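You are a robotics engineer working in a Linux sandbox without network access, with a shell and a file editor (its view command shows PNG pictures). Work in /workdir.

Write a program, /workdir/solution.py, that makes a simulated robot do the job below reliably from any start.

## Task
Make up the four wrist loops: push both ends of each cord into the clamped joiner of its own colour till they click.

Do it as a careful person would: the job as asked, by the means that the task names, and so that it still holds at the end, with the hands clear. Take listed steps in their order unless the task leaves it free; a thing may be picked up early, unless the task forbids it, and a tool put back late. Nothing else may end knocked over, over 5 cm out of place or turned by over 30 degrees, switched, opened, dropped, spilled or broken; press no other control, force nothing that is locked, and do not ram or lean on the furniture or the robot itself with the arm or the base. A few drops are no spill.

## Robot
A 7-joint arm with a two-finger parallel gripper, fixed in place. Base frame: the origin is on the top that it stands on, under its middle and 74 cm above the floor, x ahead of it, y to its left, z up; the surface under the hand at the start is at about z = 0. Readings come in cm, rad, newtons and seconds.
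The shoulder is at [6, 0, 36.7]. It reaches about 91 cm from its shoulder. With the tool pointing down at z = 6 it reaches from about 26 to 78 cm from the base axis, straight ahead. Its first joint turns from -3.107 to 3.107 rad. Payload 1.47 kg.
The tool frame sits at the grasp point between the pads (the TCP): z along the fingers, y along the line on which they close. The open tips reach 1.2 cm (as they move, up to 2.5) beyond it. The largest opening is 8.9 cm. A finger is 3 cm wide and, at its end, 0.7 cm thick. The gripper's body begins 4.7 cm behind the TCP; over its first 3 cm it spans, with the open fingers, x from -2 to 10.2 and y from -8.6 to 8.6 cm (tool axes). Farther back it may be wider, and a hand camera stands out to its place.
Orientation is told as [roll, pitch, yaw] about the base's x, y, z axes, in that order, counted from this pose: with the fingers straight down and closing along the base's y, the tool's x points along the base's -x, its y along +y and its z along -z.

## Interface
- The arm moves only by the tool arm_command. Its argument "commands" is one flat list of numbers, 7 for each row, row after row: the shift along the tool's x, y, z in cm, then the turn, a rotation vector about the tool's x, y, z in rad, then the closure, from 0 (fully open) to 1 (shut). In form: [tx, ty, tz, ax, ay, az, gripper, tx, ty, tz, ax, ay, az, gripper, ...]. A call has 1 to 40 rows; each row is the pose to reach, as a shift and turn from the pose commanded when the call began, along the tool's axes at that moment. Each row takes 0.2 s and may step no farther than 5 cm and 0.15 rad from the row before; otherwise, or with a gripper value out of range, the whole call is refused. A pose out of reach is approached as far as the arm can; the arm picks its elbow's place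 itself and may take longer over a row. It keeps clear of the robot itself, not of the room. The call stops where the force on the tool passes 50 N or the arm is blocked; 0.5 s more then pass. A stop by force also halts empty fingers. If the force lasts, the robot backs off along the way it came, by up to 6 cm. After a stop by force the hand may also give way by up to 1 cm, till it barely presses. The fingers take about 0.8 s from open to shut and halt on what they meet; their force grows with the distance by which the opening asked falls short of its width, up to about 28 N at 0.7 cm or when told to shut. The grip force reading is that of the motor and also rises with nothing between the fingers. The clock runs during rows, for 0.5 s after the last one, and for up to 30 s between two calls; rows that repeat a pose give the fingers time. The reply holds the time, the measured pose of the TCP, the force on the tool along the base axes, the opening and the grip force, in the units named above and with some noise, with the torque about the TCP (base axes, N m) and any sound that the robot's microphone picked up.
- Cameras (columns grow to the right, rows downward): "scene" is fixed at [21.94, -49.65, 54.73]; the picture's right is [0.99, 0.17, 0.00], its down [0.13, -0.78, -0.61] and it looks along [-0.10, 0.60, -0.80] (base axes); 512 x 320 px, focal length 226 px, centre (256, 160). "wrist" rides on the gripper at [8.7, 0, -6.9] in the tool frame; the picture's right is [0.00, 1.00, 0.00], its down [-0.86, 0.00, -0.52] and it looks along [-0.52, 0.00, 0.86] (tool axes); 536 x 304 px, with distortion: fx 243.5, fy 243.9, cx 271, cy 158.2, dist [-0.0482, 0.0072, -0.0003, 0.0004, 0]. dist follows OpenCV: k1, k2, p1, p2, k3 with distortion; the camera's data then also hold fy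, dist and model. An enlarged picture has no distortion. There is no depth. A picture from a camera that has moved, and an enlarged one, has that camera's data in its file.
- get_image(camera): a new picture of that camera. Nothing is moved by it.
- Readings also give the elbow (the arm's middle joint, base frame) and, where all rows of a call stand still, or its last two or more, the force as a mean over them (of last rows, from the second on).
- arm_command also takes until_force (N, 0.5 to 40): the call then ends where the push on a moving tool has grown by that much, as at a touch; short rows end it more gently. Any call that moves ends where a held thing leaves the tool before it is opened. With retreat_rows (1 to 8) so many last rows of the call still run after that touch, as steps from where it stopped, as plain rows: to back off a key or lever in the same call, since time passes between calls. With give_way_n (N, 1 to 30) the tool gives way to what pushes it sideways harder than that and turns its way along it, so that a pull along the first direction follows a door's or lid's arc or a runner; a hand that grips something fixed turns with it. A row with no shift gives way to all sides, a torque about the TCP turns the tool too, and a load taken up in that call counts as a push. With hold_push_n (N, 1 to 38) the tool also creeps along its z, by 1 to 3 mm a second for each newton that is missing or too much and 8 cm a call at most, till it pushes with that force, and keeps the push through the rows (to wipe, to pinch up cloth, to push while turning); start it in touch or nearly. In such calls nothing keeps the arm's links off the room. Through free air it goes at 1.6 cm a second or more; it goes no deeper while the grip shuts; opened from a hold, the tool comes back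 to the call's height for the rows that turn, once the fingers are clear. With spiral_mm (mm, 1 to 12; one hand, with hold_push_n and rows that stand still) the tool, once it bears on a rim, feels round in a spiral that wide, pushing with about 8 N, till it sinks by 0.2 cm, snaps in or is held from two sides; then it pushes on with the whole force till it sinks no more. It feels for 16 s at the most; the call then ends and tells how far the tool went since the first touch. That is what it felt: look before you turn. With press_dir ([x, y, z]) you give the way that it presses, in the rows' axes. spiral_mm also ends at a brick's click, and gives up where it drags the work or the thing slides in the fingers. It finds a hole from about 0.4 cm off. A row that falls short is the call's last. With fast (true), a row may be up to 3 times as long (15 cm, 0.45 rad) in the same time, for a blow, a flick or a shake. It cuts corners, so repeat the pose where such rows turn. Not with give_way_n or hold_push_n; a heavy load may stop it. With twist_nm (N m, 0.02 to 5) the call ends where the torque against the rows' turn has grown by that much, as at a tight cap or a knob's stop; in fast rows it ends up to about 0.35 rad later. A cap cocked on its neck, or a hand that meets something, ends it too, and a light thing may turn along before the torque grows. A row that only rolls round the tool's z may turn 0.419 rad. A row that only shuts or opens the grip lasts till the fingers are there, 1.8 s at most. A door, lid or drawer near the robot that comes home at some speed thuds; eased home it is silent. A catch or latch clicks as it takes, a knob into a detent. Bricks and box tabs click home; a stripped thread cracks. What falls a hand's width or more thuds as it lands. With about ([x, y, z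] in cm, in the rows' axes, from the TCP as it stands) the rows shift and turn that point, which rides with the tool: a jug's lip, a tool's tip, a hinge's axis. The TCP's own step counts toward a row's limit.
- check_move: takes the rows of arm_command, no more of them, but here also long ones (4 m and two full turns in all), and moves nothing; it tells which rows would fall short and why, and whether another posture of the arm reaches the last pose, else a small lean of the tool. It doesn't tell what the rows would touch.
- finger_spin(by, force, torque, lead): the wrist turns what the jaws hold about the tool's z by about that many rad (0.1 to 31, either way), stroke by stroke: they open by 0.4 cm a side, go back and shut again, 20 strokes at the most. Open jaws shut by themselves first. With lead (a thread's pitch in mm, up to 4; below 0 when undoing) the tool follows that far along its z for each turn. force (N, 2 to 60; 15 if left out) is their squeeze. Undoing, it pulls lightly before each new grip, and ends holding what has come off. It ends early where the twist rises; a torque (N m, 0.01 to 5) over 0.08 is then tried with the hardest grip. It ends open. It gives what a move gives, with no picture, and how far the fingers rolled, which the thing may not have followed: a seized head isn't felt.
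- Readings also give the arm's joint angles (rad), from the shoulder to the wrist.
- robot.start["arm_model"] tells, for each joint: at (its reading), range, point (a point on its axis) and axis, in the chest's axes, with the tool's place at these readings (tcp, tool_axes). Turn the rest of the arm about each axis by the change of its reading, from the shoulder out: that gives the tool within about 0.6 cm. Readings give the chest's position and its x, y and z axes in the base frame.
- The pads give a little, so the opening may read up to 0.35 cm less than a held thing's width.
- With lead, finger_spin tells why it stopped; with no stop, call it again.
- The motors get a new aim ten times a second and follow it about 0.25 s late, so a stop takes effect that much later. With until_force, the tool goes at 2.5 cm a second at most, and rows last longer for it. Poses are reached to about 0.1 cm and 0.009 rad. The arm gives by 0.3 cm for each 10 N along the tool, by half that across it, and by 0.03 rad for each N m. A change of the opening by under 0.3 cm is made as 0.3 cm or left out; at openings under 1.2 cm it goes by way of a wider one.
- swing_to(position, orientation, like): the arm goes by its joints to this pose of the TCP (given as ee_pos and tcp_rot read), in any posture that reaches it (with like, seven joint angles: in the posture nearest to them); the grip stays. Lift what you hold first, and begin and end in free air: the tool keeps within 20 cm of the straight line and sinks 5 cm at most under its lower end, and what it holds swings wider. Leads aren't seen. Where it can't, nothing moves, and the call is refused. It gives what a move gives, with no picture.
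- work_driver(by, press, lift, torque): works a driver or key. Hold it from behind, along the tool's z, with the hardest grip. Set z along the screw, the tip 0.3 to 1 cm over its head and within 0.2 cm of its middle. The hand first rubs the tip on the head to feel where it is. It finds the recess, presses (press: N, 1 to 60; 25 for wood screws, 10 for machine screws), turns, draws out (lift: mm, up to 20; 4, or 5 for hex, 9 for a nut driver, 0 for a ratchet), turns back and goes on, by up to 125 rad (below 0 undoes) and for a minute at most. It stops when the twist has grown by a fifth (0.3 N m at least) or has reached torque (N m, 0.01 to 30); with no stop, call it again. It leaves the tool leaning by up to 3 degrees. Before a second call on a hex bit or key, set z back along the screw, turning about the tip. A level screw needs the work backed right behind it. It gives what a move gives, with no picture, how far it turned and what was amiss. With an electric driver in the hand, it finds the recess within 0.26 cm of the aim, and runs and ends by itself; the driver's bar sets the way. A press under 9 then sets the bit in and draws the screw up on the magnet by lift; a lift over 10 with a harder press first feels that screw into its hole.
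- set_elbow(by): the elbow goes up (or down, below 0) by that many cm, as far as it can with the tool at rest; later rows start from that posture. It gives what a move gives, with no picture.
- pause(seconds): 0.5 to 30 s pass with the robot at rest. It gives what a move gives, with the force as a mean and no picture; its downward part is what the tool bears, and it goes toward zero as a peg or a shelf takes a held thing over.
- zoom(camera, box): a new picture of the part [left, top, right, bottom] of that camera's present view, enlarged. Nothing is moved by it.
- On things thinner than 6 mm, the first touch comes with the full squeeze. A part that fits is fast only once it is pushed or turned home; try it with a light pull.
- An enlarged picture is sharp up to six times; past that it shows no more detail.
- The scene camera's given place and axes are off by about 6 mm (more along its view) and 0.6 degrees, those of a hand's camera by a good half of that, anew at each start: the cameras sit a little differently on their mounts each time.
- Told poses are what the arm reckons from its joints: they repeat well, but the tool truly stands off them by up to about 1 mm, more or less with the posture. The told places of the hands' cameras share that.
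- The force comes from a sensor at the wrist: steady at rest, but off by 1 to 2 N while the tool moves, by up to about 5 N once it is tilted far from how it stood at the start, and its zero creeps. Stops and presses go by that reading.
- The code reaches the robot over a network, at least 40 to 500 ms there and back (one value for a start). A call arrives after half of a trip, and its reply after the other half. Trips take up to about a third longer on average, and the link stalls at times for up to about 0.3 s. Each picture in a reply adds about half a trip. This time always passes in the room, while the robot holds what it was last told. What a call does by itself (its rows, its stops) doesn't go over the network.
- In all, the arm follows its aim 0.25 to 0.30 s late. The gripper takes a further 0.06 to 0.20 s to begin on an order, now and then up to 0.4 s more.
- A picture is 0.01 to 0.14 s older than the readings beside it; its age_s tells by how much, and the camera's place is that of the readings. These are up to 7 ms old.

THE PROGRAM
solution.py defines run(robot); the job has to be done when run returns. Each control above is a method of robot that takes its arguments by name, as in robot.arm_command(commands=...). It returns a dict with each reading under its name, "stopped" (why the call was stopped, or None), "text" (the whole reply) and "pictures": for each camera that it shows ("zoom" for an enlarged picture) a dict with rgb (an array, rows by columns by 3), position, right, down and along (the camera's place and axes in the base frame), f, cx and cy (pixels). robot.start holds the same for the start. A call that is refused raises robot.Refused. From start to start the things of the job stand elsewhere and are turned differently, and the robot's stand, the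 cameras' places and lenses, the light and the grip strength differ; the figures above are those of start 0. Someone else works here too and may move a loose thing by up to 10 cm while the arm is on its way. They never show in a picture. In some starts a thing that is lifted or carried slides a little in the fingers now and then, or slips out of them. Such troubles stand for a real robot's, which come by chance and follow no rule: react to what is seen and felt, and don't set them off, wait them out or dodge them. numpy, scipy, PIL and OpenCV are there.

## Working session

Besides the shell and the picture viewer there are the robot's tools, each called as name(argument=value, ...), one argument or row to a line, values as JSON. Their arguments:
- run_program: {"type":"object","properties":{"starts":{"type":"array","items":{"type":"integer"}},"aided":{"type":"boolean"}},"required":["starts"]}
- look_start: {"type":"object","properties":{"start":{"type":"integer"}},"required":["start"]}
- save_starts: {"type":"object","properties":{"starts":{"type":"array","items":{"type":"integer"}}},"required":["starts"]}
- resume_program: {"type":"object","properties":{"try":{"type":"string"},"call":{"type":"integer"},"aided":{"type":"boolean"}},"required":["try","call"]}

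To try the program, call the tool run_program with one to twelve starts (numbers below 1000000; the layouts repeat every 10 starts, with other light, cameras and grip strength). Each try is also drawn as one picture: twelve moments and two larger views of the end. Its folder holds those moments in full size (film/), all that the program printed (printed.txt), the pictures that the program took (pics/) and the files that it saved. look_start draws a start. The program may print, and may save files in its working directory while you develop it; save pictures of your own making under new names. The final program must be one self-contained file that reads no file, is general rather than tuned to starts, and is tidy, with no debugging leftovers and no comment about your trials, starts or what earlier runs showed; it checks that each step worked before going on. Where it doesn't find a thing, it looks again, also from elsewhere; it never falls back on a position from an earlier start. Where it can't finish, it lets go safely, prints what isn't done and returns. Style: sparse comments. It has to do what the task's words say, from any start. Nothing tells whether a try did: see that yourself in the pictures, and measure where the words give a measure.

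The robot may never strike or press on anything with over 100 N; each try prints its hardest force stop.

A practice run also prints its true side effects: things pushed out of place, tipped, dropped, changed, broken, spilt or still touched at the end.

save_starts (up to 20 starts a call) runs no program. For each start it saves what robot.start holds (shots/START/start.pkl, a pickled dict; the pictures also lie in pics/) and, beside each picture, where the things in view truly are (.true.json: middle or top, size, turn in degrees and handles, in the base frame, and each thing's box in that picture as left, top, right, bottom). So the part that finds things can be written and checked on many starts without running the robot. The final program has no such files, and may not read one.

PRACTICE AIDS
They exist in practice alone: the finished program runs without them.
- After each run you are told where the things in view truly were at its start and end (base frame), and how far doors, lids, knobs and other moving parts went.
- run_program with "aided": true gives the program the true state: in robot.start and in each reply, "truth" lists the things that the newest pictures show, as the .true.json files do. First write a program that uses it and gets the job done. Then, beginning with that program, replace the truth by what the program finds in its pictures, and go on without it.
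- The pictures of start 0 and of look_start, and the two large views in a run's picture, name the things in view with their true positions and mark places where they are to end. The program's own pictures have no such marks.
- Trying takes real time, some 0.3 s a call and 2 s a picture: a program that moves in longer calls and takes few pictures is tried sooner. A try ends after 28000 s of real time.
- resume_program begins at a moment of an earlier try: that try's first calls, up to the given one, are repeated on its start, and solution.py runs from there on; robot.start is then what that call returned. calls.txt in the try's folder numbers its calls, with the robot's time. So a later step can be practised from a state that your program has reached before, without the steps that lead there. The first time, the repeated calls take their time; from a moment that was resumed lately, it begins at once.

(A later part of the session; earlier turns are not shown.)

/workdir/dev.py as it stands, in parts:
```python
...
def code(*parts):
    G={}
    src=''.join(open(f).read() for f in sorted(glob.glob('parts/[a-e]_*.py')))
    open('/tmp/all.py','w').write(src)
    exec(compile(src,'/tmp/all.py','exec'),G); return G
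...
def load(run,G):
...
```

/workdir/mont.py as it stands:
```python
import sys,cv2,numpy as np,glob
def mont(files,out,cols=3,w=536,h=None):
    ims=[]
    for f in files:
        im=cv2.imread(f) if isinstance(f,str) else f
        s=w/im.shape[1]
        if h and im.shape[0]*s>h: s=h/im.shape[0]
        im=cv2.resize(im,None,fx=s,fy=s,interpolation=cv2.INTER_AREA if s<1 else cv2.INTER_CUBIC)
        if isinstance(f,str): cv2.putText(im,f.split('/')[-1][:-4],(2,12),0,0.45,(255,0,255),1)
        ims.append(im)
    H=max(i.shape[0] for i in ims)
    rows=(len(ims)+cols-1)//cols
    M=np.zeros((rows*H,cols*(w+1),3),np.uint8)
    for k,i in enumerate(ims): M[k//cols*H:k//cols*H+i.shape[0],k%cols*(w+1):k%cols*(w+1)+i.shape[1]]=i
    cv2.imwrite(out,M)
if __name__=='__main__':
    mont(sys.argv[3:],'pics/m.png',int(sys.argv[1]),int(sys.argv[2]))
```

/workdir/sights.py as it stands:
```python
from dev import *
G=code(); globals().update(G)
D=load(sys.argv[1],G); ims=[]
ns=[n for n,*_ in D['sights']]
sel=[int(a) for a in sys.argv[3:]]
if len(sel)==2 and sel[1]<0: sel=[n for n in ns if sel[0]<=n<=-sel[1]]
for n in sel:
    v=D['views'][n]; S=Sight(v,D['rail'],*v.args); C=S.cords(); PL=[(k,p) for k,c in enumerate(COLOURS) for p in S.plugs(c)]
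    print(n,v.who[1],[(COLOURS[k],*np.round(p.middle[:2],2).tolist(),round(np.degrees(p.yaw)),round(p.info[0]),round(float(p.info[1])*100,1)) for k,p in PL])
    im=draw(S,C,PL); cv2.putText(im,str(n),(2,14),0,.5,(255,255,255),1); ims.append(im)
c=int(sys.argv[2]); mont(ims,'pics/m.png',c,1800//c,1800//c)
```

View /workdir/pics/m.png

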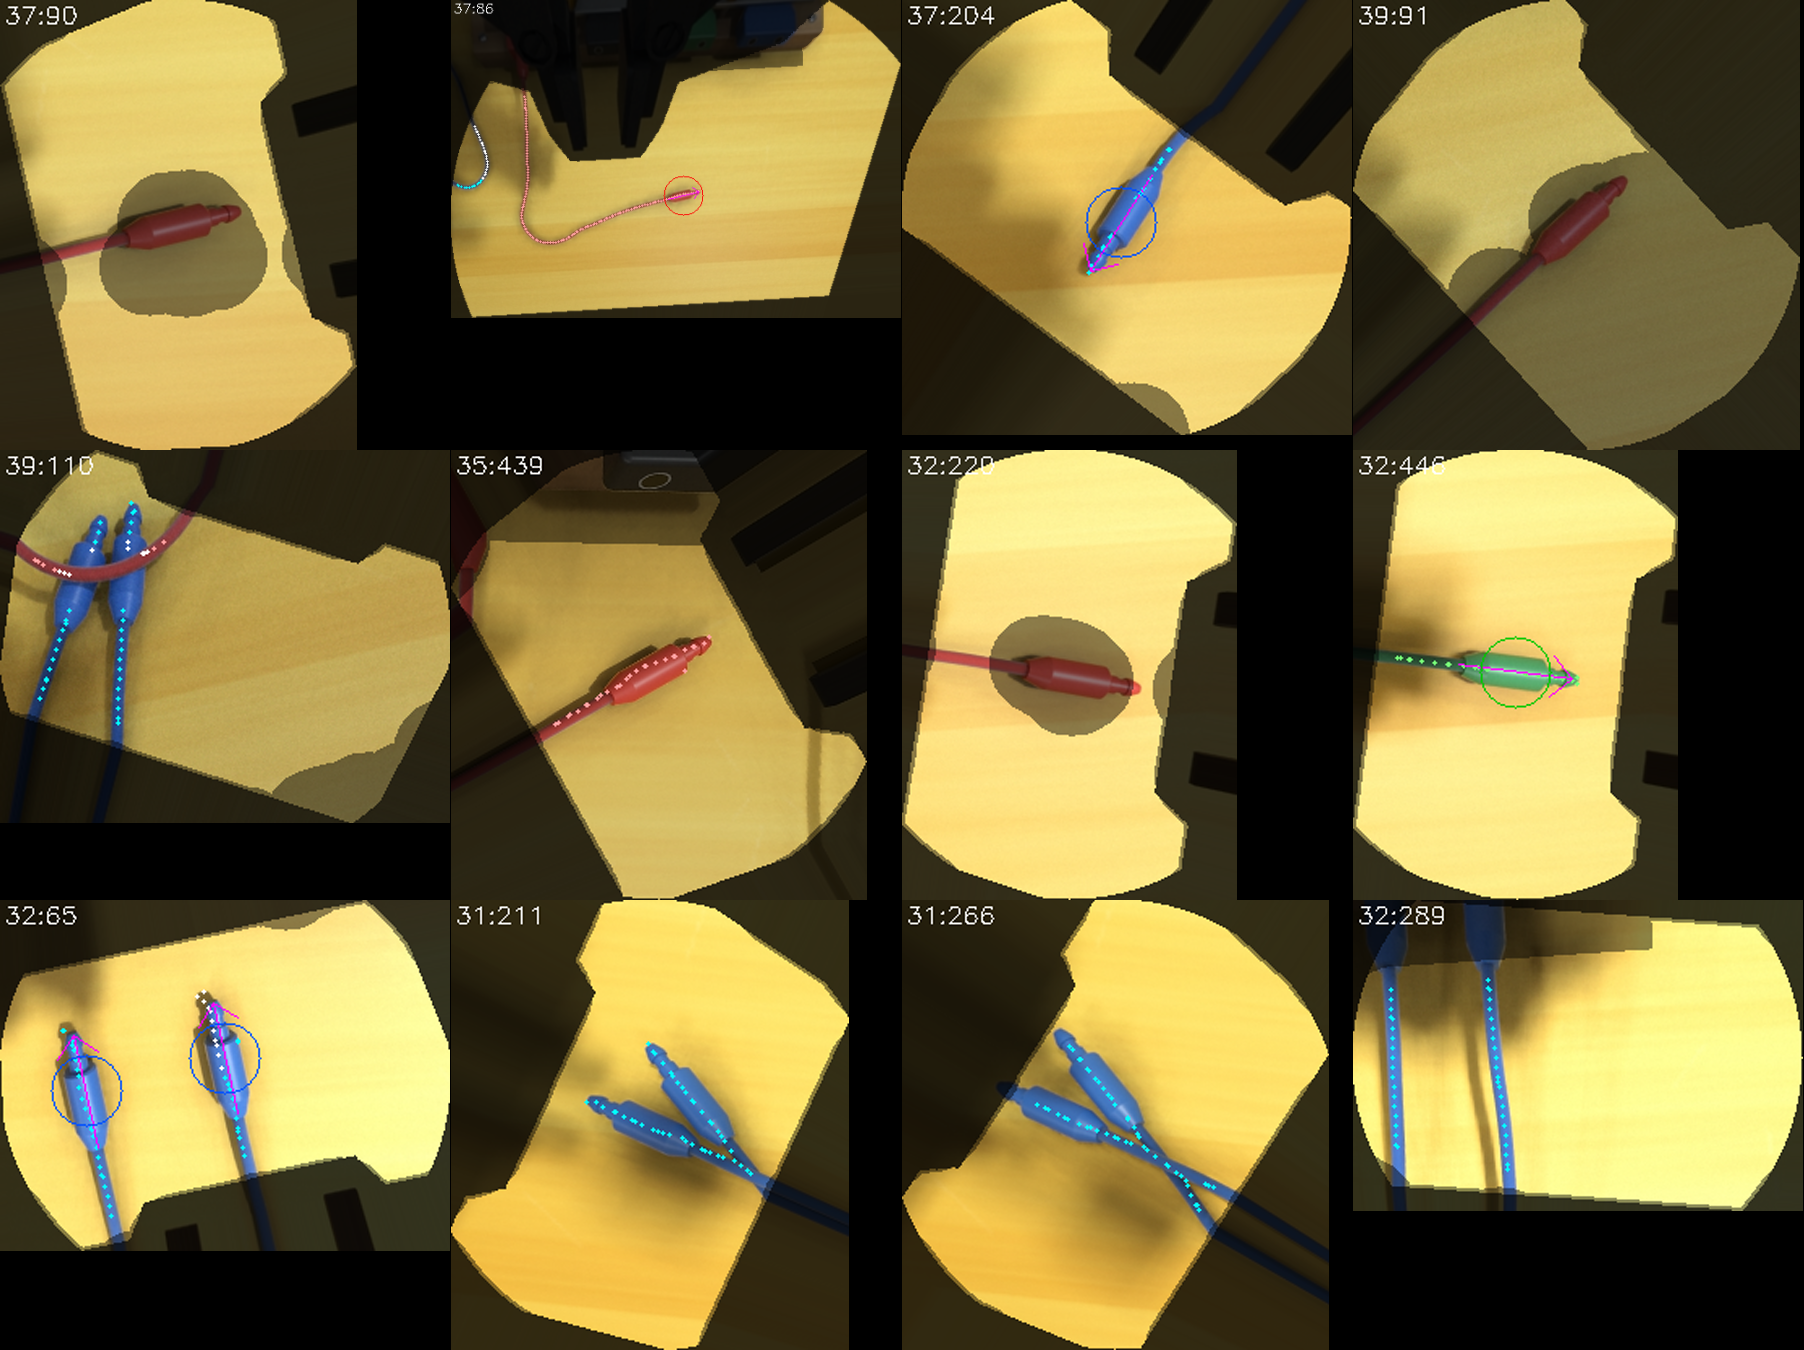

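```bash
cd /workdir && cat > raw.py <<'EOF'
# usage: raw.py COLS run:n ...
from dev import *
G=code(); globals().update(G)
ims=[]; DD={}
for a in sys.argv[2:]:
    r,n=a.split(':'); n=int(n); r=sorted(glob.glob('runs/*'+r))[-1][5:] if not r.startswith('0') else r
    if r not in DD: DD={r:load(r,G)}
    D=DD[r]; n=max(k for k in D['views'] if k<=n); v=D['views'][n]
    im=np.ascontiguousarray(np.uint8(v.rgb)[...,::-1]); cv2.putText(im,r[-2:]+':'+str(n)+' '+v.who[1],(2,14),0,.5,(255,255,255),1); ims.append(im)
c=int(sys.argv[1]); mont(ims,'pics/m.png',c,1800//c,1800//c*304//536)
EOF
python3 raw.py 3 start31:104 start31:137 start31:110 start32:241 start32:260 start38:104 start39:187 start30:385 start38:429 start38:462 start38:465 start35:366; sed -n '160,204p' runs/018_start36/trace.txt | cut -c1-210; sed -n '398,410p' runs/018_start36/trace.txt | cut -c1-330
```

```text
160 196.1 travel<carry<g [54.18, -14.04, 9.56] [0.002, -0.004, 1.512] F [0.6, -0.2, -0.2] w 0.99 27.4 q [-0.17, 0.5, -0.12, 2.11, 0.11, 0.54, 1.26] e [24.0, -4.0, 60.0]  
161 205.0 travel<carry<g [34.83, -21.17, 9.58] [0.002, 0.003, 1.662] F [0.4, -0.3, 0.0] w 0.99 27.7 q [-0.42, 0.18, -0.19, 2.65, 0.1, 0.31, 0.78] e [15.0, -5.0, 65.0]  
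162 214.1 travel<carry<g [25.16, -9.08, 5.13] [0.002, 0.003, 1.724] F [0.5, 0.0, 0.1] w 0.99 28.0 q [-0.51, 0.17, 0.14, 3.09, 0.22, -0.12, 0.83] e [15.0, -4.0, 65.0]  
163 zoom close_up<check_grip<g 3.69 times; it has an f, cx and cy of its own 
164 216.6 straight<line_up<g [24.66, -5.41, 5.15] [0.0, 0.003, 1.724] F [0.2, -0.2, 0.0] w 0.99 28.0 q [-0.44, 0.16, 0.25, 3.14, 0.26, -0.16, 0.97] e [15.0, -3.0, 65.0]  
165 zoom close_up<line_up<g 5.87 times; it has an f, cx and cy of its own 
166 218.1 straight<line_up<g [24.45, -4.1, 5.12] [0.002, 0.003, 1.724] F [0.2, -0.3, -0.1] w 0.99 28.0 q [-0.41, 0.16, 0.29, 3.16, 0.28, -0.18, 1.02] e [15.0, -2.0, 65.0]  
167 219.3 straight<press<g [24.47, -4.11, 5.12] [0.0, 0.003, 1.724] F [0.1, -0.21, 0.05] w 0.99 27.6 q [-0.41, 0.16, 0.29, 3.16, 0.28, -0.18, 1.02] e [15.0, -2.0, 65.0]  
168 220.5 straight<press<g [24.44, -3.98, 5.1] [-0.002, -0.006, 1.716] F [0.21, 0.32, -0.04] w 0.99 28.1 q [-0.45, 0.16, 0.31, 3.16, 0.24, -0.18, 1.04] e [15.0, -3.0, 65.0]  
169 221.7 straight<press<g [24.39, -3.77, 5.13] [0.0, 0.003, 1.722] F [0.74, -0.46, 0.26] w 0.99 27.8 q [-0.4, 0.16, 0.3, 3.16, 0.28, -0.18, 1.04] e [15.0, -2.0, 65.0]  
170 222.9 straight<press<g [24.4, -3.63, 5.12] [0.002, 0.005, 1.722] F [0.31, -2.99, 0.17] w 0.99 27.9 q [-0.39, 0.16, 0.3, 3.16, 0.29, -0.18, 1.04] e [16.0, -2.0, 65.0]  
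171 224.1 straight<press<g [24.35, -3.47, 5.16] [-0.002, -0.002, 1.721] F [0.91, -3.31, 0.08] w 0.99 27.8 q [-0.42, 0.16, 0.32, 3.17, 0.27, -0.18, 1.06] e [15.0, -2.0, 65.0]  
172 225.3 straight<press<g [24.35, -3.38, 5.17] [0.005, 0.002, 1.717] F [1.27, -5.56, -1.51] w 0.99 27.9 q [-0.39, 0.15, 0.31, 3.16, 0.3, -0.17, 1.05] e [15.0, -2.0, 65.0]  
173 226.5 straight<press<g [24.35, -3.38, 5.17] [0.005, 0.002, 1.717] F [1.38, -5.32, -1.4] w 0.99 27.7 q [-0.39, 0.15, 0.31, 3.16, 0.3, -0.17, 1.05] e [15.0, -2.0, 65.0]  
174 227.7 straight<press<g [24.35, -3.38, 5.17] [0.005, 0.002, 1.717] F [1.39, -5.33, -1.41] w 0.99 27.6 q [-0.39, 0.15, 0.31, 3.16, 0.3, -0.17, 1.05] e [15.0, -2.0, 65.0]  
175 228.9 straight<press<g [24.35, -3.38, 5.17] [0.005, 0.002, 1.717] F [1.37, -5.27, -1.42] w 0.99 27.9 q [-0.39, 0.15, 0.31, 3.16, 0.3, -0.17, 1.05] e [15.0, -2.0, 65.0]  
176 230.1 straight<press<g [24.35, -3.38, 5.17] [0.005, 0.002, 1.717] F [1.34, -5.22, -1.37] w 0.99 28.0 q [-0.39, 0.15, 0.31, 3.16, 0.3, -0.17, 1.05] e [15.0, -2.0, 65.0]  
177 231.3 straight<press<g [24.35, -3.38, 5.17] [0.005, 0.002, 1.717] F [1.36, -5.18, -1.38] w 0.99 28.2 q [-0.39, 0.15, 0.31, 3.16, 0.3, -0.17, 1.05] e [15.0, -2.0, 65.0]  
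178 232.5 straight<press<g [24.35, -3.38, 5.17] [0.005, 0.002, 1.717] F [1.34, -5.15, -1.34] w 0.99 27.5 q [-0.39, 0.15, 0.31, 3.16, 0.3, -0.17, 1.05] e [15.0, -2.0, 65.0]  
179 233.7 straight<press<g [24.35, -3.38, 5.17] [0.005, 0.002, 1.717] F [1.33, -5.11, -1.31] w 0.99 28.3 q [-0.39, 0.15, 0.31, 3.16, 0.3, -0.17, 1.05] e [15.0, -2.0, 65.0]  
180 234.9 straight<press<g [24.35, -3.37, 5.17] [0.005, 0.002, 1.717] F [1.36, -5.04, -1.32] w 0.99 27.9 q [-0.39, 0.15, 0.31, 3.16, 0.3, -0.17, 1.05] e [15.0, -2.0, 65.0]  
181 236.1 straight<press<g [24.35, -3.37, 5.17] [0.005, 0.002, 1.717] F [1.31, -5.0, -1.27] w 0.99 28.0 q [-0.39, 0.15, 0.31, 3.16, 0.3, -0.17, 1.05] e [15.0, -2.0, 65.0]  
182 237.3 straight<press<g [24.35, -3.37, 5.17] [0.005, 0.002, 1.717] F [1.31, -4.95, -1.34] w 0.99 27.7 q [-0.39, 0.15, 0.31, 3.16, 0.29, -0.17, 1.05] e [15.0, -2.0, 65.0]  
183 238.5 straight<press<g [24.35, -3.37, 5.17] [0.005, 0.002, 1.717] F [1.29, -4.92, -1.25] w 0.99 28.2 q [-0.39, 0.15, 0.31, 3.16, 0.29, -0.17, 1.05] e [15.0, -2.0, 65.0]  
184 239.7 straight<press<g [24.35, -3.37, 5.17] [0.005, 0.002, 1.717] F [1.32, -4.91, -1.3] w 0.99 28.1 q [-0.39, 0.15, 0.31, 3.16, 0.29, -0.17, 1.05] e [15.0, -2.0, 65.0]  
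185 240.9 straight<press<g [24.35, -3.37, 5.17] [0.005, 0.002, 1.717] F [1.29, -4.85, -1.24] w 0.99 28.2 q [-0.39, 0.15, 0.31, 3.16, 0.29, -0.17, 1.05] e [15.0, -2.0, 65.0]  
186 242.1 straight<press<g [24.35, -3.37, 5.17] [0.005, 0.002, 1.717] F [1.29, -4.79, -1.26] w 0.99 27.7 q [-0.39, 0.15, 0.31, 3.16, 0.29, -0.17, 1.05] e [15.0, -2.0, 65.0]  
187 243.3 straight<press<g [24.35, -3.37, 5.17] [0.005, 0.002, 1.717] F [1.33, -4.83, -1.28] w 0.99 27.4 q [-0.39, 0.15, 0.31, 3.16, 0.29, -0.17, 1.05] e [15.0, -2.0, 65.0]  
188 244.5 straight<press<g [24.35, -3.37, 5.17] [0.005, 0.002, 1.717] F [1.3, -4.77, -1.25] w 0.99 27.8 q [-0.39, 0.15, 0.31, 3.16, 0.29, -0.17, 1.05] e [15.0, -2.0, 65.0]  
189 245.8 straight<press<g [24.35, -3.37, 5.17] [0.005, 0.0, 1.717] F [1.3, -4.75, -1.24] w 0.99 27.1 q [-0.39, 0.15, 0.31, 3.16, 0.29, -0.17, 1.05] e [15.0, -2.0, 65.0]  
190 246.9 straight<press<g [24.35, -3.36, 5.17] [0.005, 0.0, 1.717] F [1.32, -4.72, -1.19] w 0.99 27.8 q [-0.39, 0.15, 0.31, 3.16, 0.29, -0.17, 1.05] e [15.0, -2.0, 65.0]  
191 248.2 straight<press<g [24.35, -3.36, 5.17] [0.005, 0.0, 1.717] F [1.3, -4.72, -1.21] w 0.99 28.0 q [-0.39, 0.15, 0.31, 3.16, 0.29, -0.17, 1.05] e [15.0, -2.0, 65.0]  
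192 249.3 straight<press<g [24.35, -3.36, 5.17] [0.005, 0.0, 1.717] F [1.31, -4.69, -1.16] w 0.99 27.9 q [-0.39, 0.15, 0.31, 3.16, 0.29, -0.17, 1.05] e [15.0, -2.0, 65.0]  
193 250.6 straight<press<g [24.35, -3.36, 5.17] [0.005, 0.0, 1.717] F [1.26, -4.62, -1.17] w 0.99 28.1 q [-0.39, 0.15, 0.31, 3.16, 0.29, -0.17, 1.05] e [15.0, -2.0, 65.0]  
194 251.8 straight<press<g [24.35, -3.36, 5.17] [0.005, 0.0, 1.719] F [1.3, -4.62, -1.17] w 0.99 27.1 q [-0.39, 0.15, 0.31, 3.16, 0.29, -0.17, 1.05] e [15.0, -2.0, 65.0]  
195 252.9 straight<press<g [24.35, -3.36, 5.17] [0.005, 0.0, 1.719] F [1.32, -4.56, -1.21] w 0.99 27.9 q [-0.39, 0.15, 0.31, 3.16, 0.29, -0.17, 1.05] e [15.0, -2.0, 65.0]  
196 254.2 straight<press<g [24.35, -3.36, 5.17] [0.005, 0.0, 1.719] F [1.29, -4.58, -1.17] w 0.99 27.6 q [-0.39, 0.15, 0.31, 3.16, 0.29, -0.17, 1.05] e [15.0, -2.0, 65.0]  
197 255.3 straight<press<g [24.35, -3.36, 5.17] [0.005, 0.0, 1.719] F [1.29, -4.54, -1.19] w 0.99 27.9 q [-0.39, 0.15, 0.31, 3.16, 0.29, -0.17, 1.05] e [15.0, -2.0, 65.0]  
198 256.6 straight<press<g [24.65, -7.81, 5.77] [0.092, 0.023, 1.655] F [0.4, 0.2, -0.1] w 0.99 27.9 q [0.41, 0.13, -0.56, 3.07, 0.47, 0.06, 0.87] e [15.0, 1.0, 65.0]  
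199 257.6 open_to<rear_push<g [24.65, -7.82, 5.77] [0.092, 0.023, 1.655] F [0.45, 0.28, -0.08] w 1.61 0.1 q [0.41, 0.13, -0.56, 3.07, 0.47, 0.06, 0.87] e [15.0, 1.0, 65.0]  
200 259.3 straight<settle<rear_push [24.57, -5.2, 5.09] [-0.004, 0.003, 1.719] F [0.5, 0.0, 0.0] w 1.61 0.1 q [0.9, 0.29, -0.71, 2.95, 1.74, 0.19, -0.12] e [16.0, 7.0, 64.0]  
201 260.1 straight<settle<rear_push [24.58, -5.21, 5.05] [0.007, -0.002, 1.721] F [0.4, -0.4, 0.3] w 1.61 0.0 q [0.89, 0.29, -0.71, 2.95, 1.69, 0.19, -0.07] e [16.0, 7.0, 64.0]  
202 260.9 straight<settle<rear_push [24.65, -5.23, 5.18] [-0.002, 0.002, 1.719] F [0.4, -0.2, 0.0] w 1.61 0.1 q [0.9, 0.28, -0.71, 2.95, 1.72, 0.18, -0.1] e [16.0, 7.0, 64.0]  
203 261.9 open_to<rear_push<g [24.65, -5.23, 5.18] [-0.002, 0.002, 1.719] F [0.3, -0.18, 0.09] w 0.0 22.0 q [0.89, 0.29, -0.71, 2.95, 1.72, 0.18, -0.1] e [16.0, 7.0, 64.0]  
204 264.5 straight<fit_end<work_on [25.39, -9.96, 5.13] [-0.002, 0.002, 1.719] F [0.3, 0.2, 0.0] w 0.0 22.5 q [0.76, 0.35, -0.82, 2.9, 1.6, 0.25, -0.2] e [18.0, 6.0, 63.0]  
398 529.0 travel<go<look_at [48.48, -14.7, 12.24] [-0.002, 0.216, 1.22] F [-0.1, 0.7, 0.2] w 1.61 0.1 q [-0.3, 0.73, 0.18, 1.66, 2.69, -0.85, -1.07] e [29.0, -6.0, 55.0]  
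399 zoom close_up<look_at<work_on 1.08 times; it has an f, cx and cy of its own 
400 check_move can_travel<way_to<go would fall short: row 3, 4 (row 3: the arm is stretched; short by 1.7 cm and 0.07 rad; another posture of the arm reaches the last pose) 
401 check_move can_travel<way_to<go would fall short: row 6, 7 (row 6: the arm is stretched; short by 2.2 cm and 0.017 rad; another posture of the arm reaches the last pose) 
402 check_move can_travel<way_to<go would fall short: row 3, 4 (row 3: the arm is stretched; short by 6.6 cm and 0.227 rad; another posture of the arm reaches the last pose) 
403 check_move can_travel<way_to<go would fall short: row 6, 7 (row 6: the arm is stretched; short by 9.2 cm and 0.105 rad; another posture of the arm reaches the last pose) 
404 check_move can_travel<way_to<go would fall short: row 2, 3, 4 (row 2: the arm is stretched; short by 1.0 cm and 0.052 rad; another posture of the arm reaches the last pose) 
405 check_move can_travel<way_to<go would fall short: row 5, 6, 7 (row 5: the arm is stretched; short by 4.1 cm and 0.087 rad; another posture of the arm reaches the last pose) 
406 check_move can_travel<way_to<go would fall short: row 5, 6, 7, 8, 9 (row 5: joint 7 at its end (1 is at the shoulder); short by 2.8 cm and 0.471 rad; another posture of the arm reaches the last pose) 
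407 check_move can_travel<way_to<go would fall short: row 6, 7, 8, 9, 10 (row 6: joint 6, 7 at its end (1 is at the shoulder); short by 4.3 cm and 0.524 rad; another posture of the arm reaches the last pose) 
408 check_move can_travel<way_to<go would fall short: row 2, 3, 4 (row 2: the arm is stretched; short by 0.7 cm and 0.035 rad; another posture of the arm reaches the last pose) 
409 check_move can_travel<way_to<go would fall short: row 5, 6, 7 (row 5: the arm is stretched; short by 3.5 cm and 0.052 rad; another posture of the arm reaches the last pose) 
410 check_move can_travel<way_to<go would fall short: row 4, 5, 6, 7, 8 (row 4: joint 7 at its end (1 is at the shoulder); short by 0.9 cm and 0.157 rad; another posture of the arm reaches the last pose) 
```

View /workdir/pics/m.png

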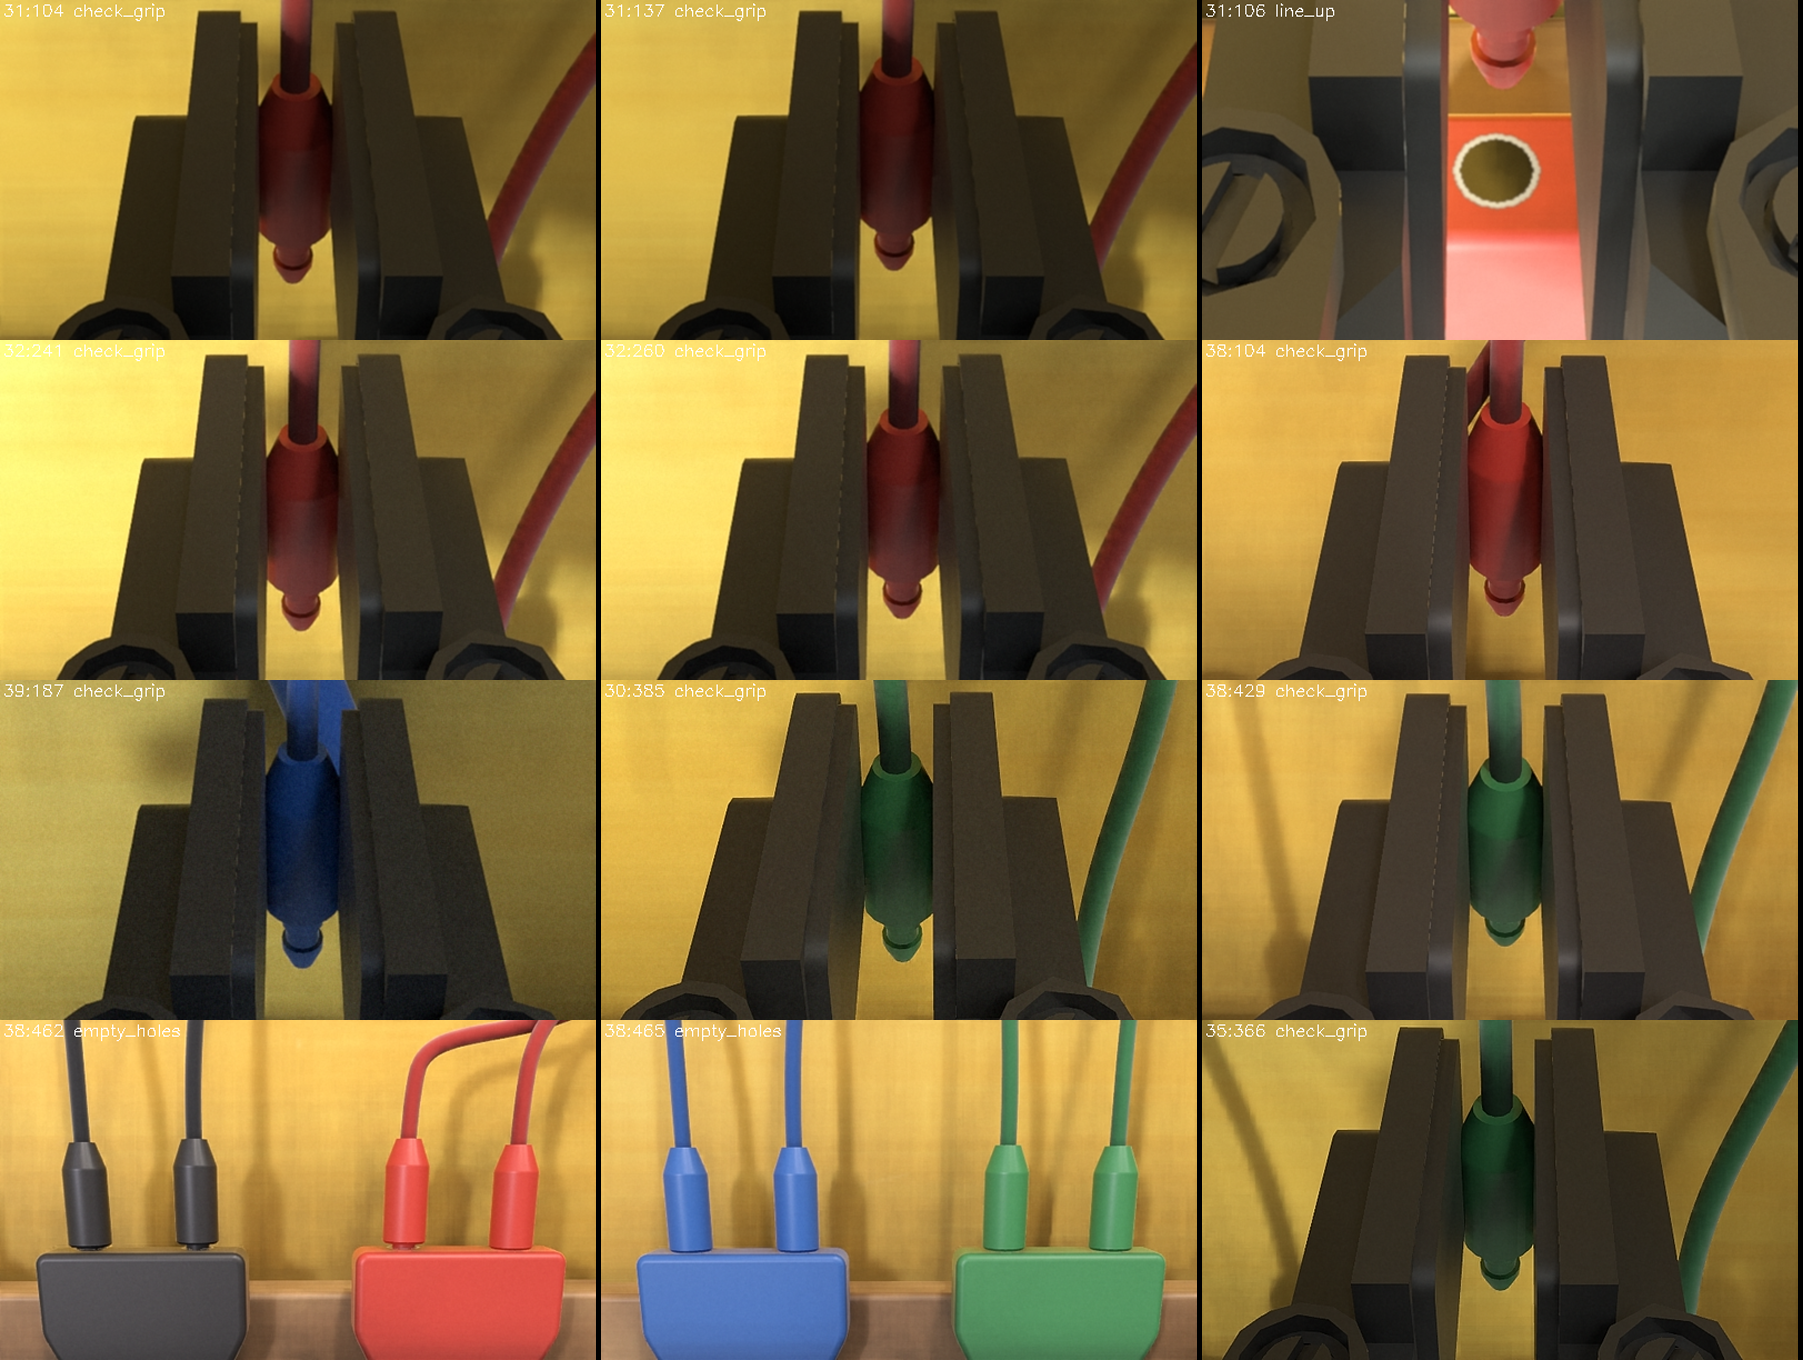

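```bash
cd /workdir && python3 sights.py 018_start34 4 91 -186; grep -c check_move runs/018_start34/trace.txt; sed -n '505,520p' runs/018_start34/trace.txt | cut -c1-260
```

```text
95 look_at []
98 look_at []
101 look_at [('red', 25.81, -25.4, 189, 13, 1.4), ('red', 25.26, -21.13, 190, 15, 1.6)]
104 look_at [('red', 25.79, -25.4, 190, 13, 1.7), ('red', 25.19, -21.11, 191, 12, 1.8)]
108 look_at [('red', 24.93, -21.31, 189, 15, 1.0), ('red', 25.37, -25.62, 190, 15, 1.5)]
111 look_at [('red', 25.8, -25.48, 189, 15, 1.1)]
114 look_at [('red', 24.98, -21.17, 190, 14, 1.1), ('red', 25.58, -25.5, 190, 16, 1.1), ('green', 16.47, -7.93, 164, 18, 0.9), ('green', 17.6, -3.72, 165, 18, 2.2)]
118 look_at [('black', 6.73, -68.01, 162, 18, 0.8), ('black', 5.41, -72.22, 162, 18, 1.0)]
123 look_at [('green', 16.5, -7.93, 165, 18, 0.5), ('green', 17.65, -3.67, 165, 18, 0.6)]
129 look_at []
133 pinch []
148 look_at []
151 look_at []
154 look_at [('red', 25.98, -25.6, 190, 15, 3.7)]
157 look_at [('red', 25.25, -21.14, 191, 14, 2.1), ('red', 25.85, -25.4, 189, 13, 2.3)]
160 look_at [('red', 25.07, -21.24, 189, 14, 1.2), ('red', 25.73, -25.49, 188, 15, 1.5)]
163 look_at [('red', 25.76, -25.5, 190, 13, 1.1)]
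166 look_at [('black', 6.79, -67.98, 162, 18, 0.8), ('black', 5.51, -72.18, 163, 18, 1.3)]
170 look_at [('red', 25.66, -25.5, 189, 16, 0.9), ('red', 24.95, -21.19, 190, 15, 1.0), ('green', 16.46, -7.94, 164, 18, 1.4), ('green', 17.59, -3.74, 165, 18, 2.8)]
178 look_at [('green', 17.66, -3.68, 165, 18, 0.5), ('green', 16.5, -7.92, 165, 18, 0.7)]
186 look_at []
188
505 check_move can_travel<way_to<go would fall short: row 6, 7, 8, 9 (row 6: joint 7 at its end (1 is at the shoulder); short by 0.6 cm and 1.798 rad; another posture of the arm reaches the last pose) 
506 check_move can_travel<way_to<go would fall short: row 6 (row 6: joint 7 at its end (1 is at the shoulder); short by 0.8 cm and 1.71 rad; another posture of the arm reaches the last pose) 
507 check_move can_travel<way_to<go would fall short: row 6, 7, 8 (row 6: joint 7 at its end (1 is at the shoulder); short by 0.6 cm and 1.798 rad; another posture of the arm reaches the last pose) 
508 check_move can_travel<way_to<go would fall short: row 6, 7, 8 (row 6: joint 7 at its end (1 is at the shoulder); short by 0.6 cm and 1.85 rad; another posture of the arm reaches the last pose) 
509 check_move can_travel<way_to<go would fall short: row 6, 7, 8, 9 (row 6: joint 7 at its end (1 is at the shoulder); short by 0.6 cm and 1.798 rad; another posture of the arm reaches the last pose) 
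510 check_move can_travel<way_to<go would fall short: row 6, 7, 8 (row 6: joint 7 at its end (1 is at the shoulder); short by 0.4 cm and 1.536 rad; another posture of the arm reaches the last pose) 
511 check_move can_travel<way_to<go would fall short: row 6, 7, 8, 9 (row 6: joint 7 at its end (1 is at the shoulder); short by 0.6 cm and 1.798 rad; another posture of the arm reaches the last pose) 
512 check_move can_travel<way_to<go would fall short: row 6, 7 (row 6: joint 7 at its end (1 is at the shoulder); short by 1.0 cm and 1.902 rad; another posture of the arm reaches the last pose) 
513 check_move can_travel<way_to<go would fall short: row 6, 7, 8, 9 (row 6: joint 7 at its end (1 is at the shoulder); short by 0.6 cm and 1.798 rad; another posture of the arm reaches the last pose) 
514 check_move can_travel<way_to<go would fall short: row 6, 7 (row 6: joint 7 at its end (1 is at the shoulder); short by 0.8 cm and 1.292 rad; another posture of the arm reaches the last pose) 
515 check_move can_travel<way_to<go would fall short: row 6, 7, 8, 9, 10 (row 6: joint 7 at its end (1 is at the shoulder); short by 0.6 cm and 1.798 rad; another posture of the arm reaches the last pose) 
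516 check_move can_travel<way_to<go would fall short: row 6, 7 (row 6: joint 7 at its end (1 is at the shoulder); short by 0.8 cm and 1.257 rad; another posture of the arm reaches the last pose) 
517 check_move can_travel<way_to<go would fall short: row 6, 7, 8, 9, 10 (row 6: joint 7 at its end (1 is at the shoulder); short by 0.6 cm and 1.798 rad; another posture of the arm reaches the last pose) 
518 check_move can_travel<way_to<go would fall short: row 6, 7 (row 6: joint 7 at its end (1 is at the shoulder); short by 1.0 cm and 1.763 rad; another posture of the arm reaches the last pose) 
519 check_move can_travel<way_to<go would fall short: row 6, 7, 8, 9 (row 6: joint 7 at its end (1 is at the shoulder); short by 0.6 cm and 1.798 rad; another posture of the arm reaches the last pose) 
520 check_move can_travel<way_to<go would fall short: row 6, 7, 8 (row 6: joint 7 at its end (1 is at the shoulder); short by 0.3 cm and 1.885 rad; another posture of the arm reaches the last pose) 
```

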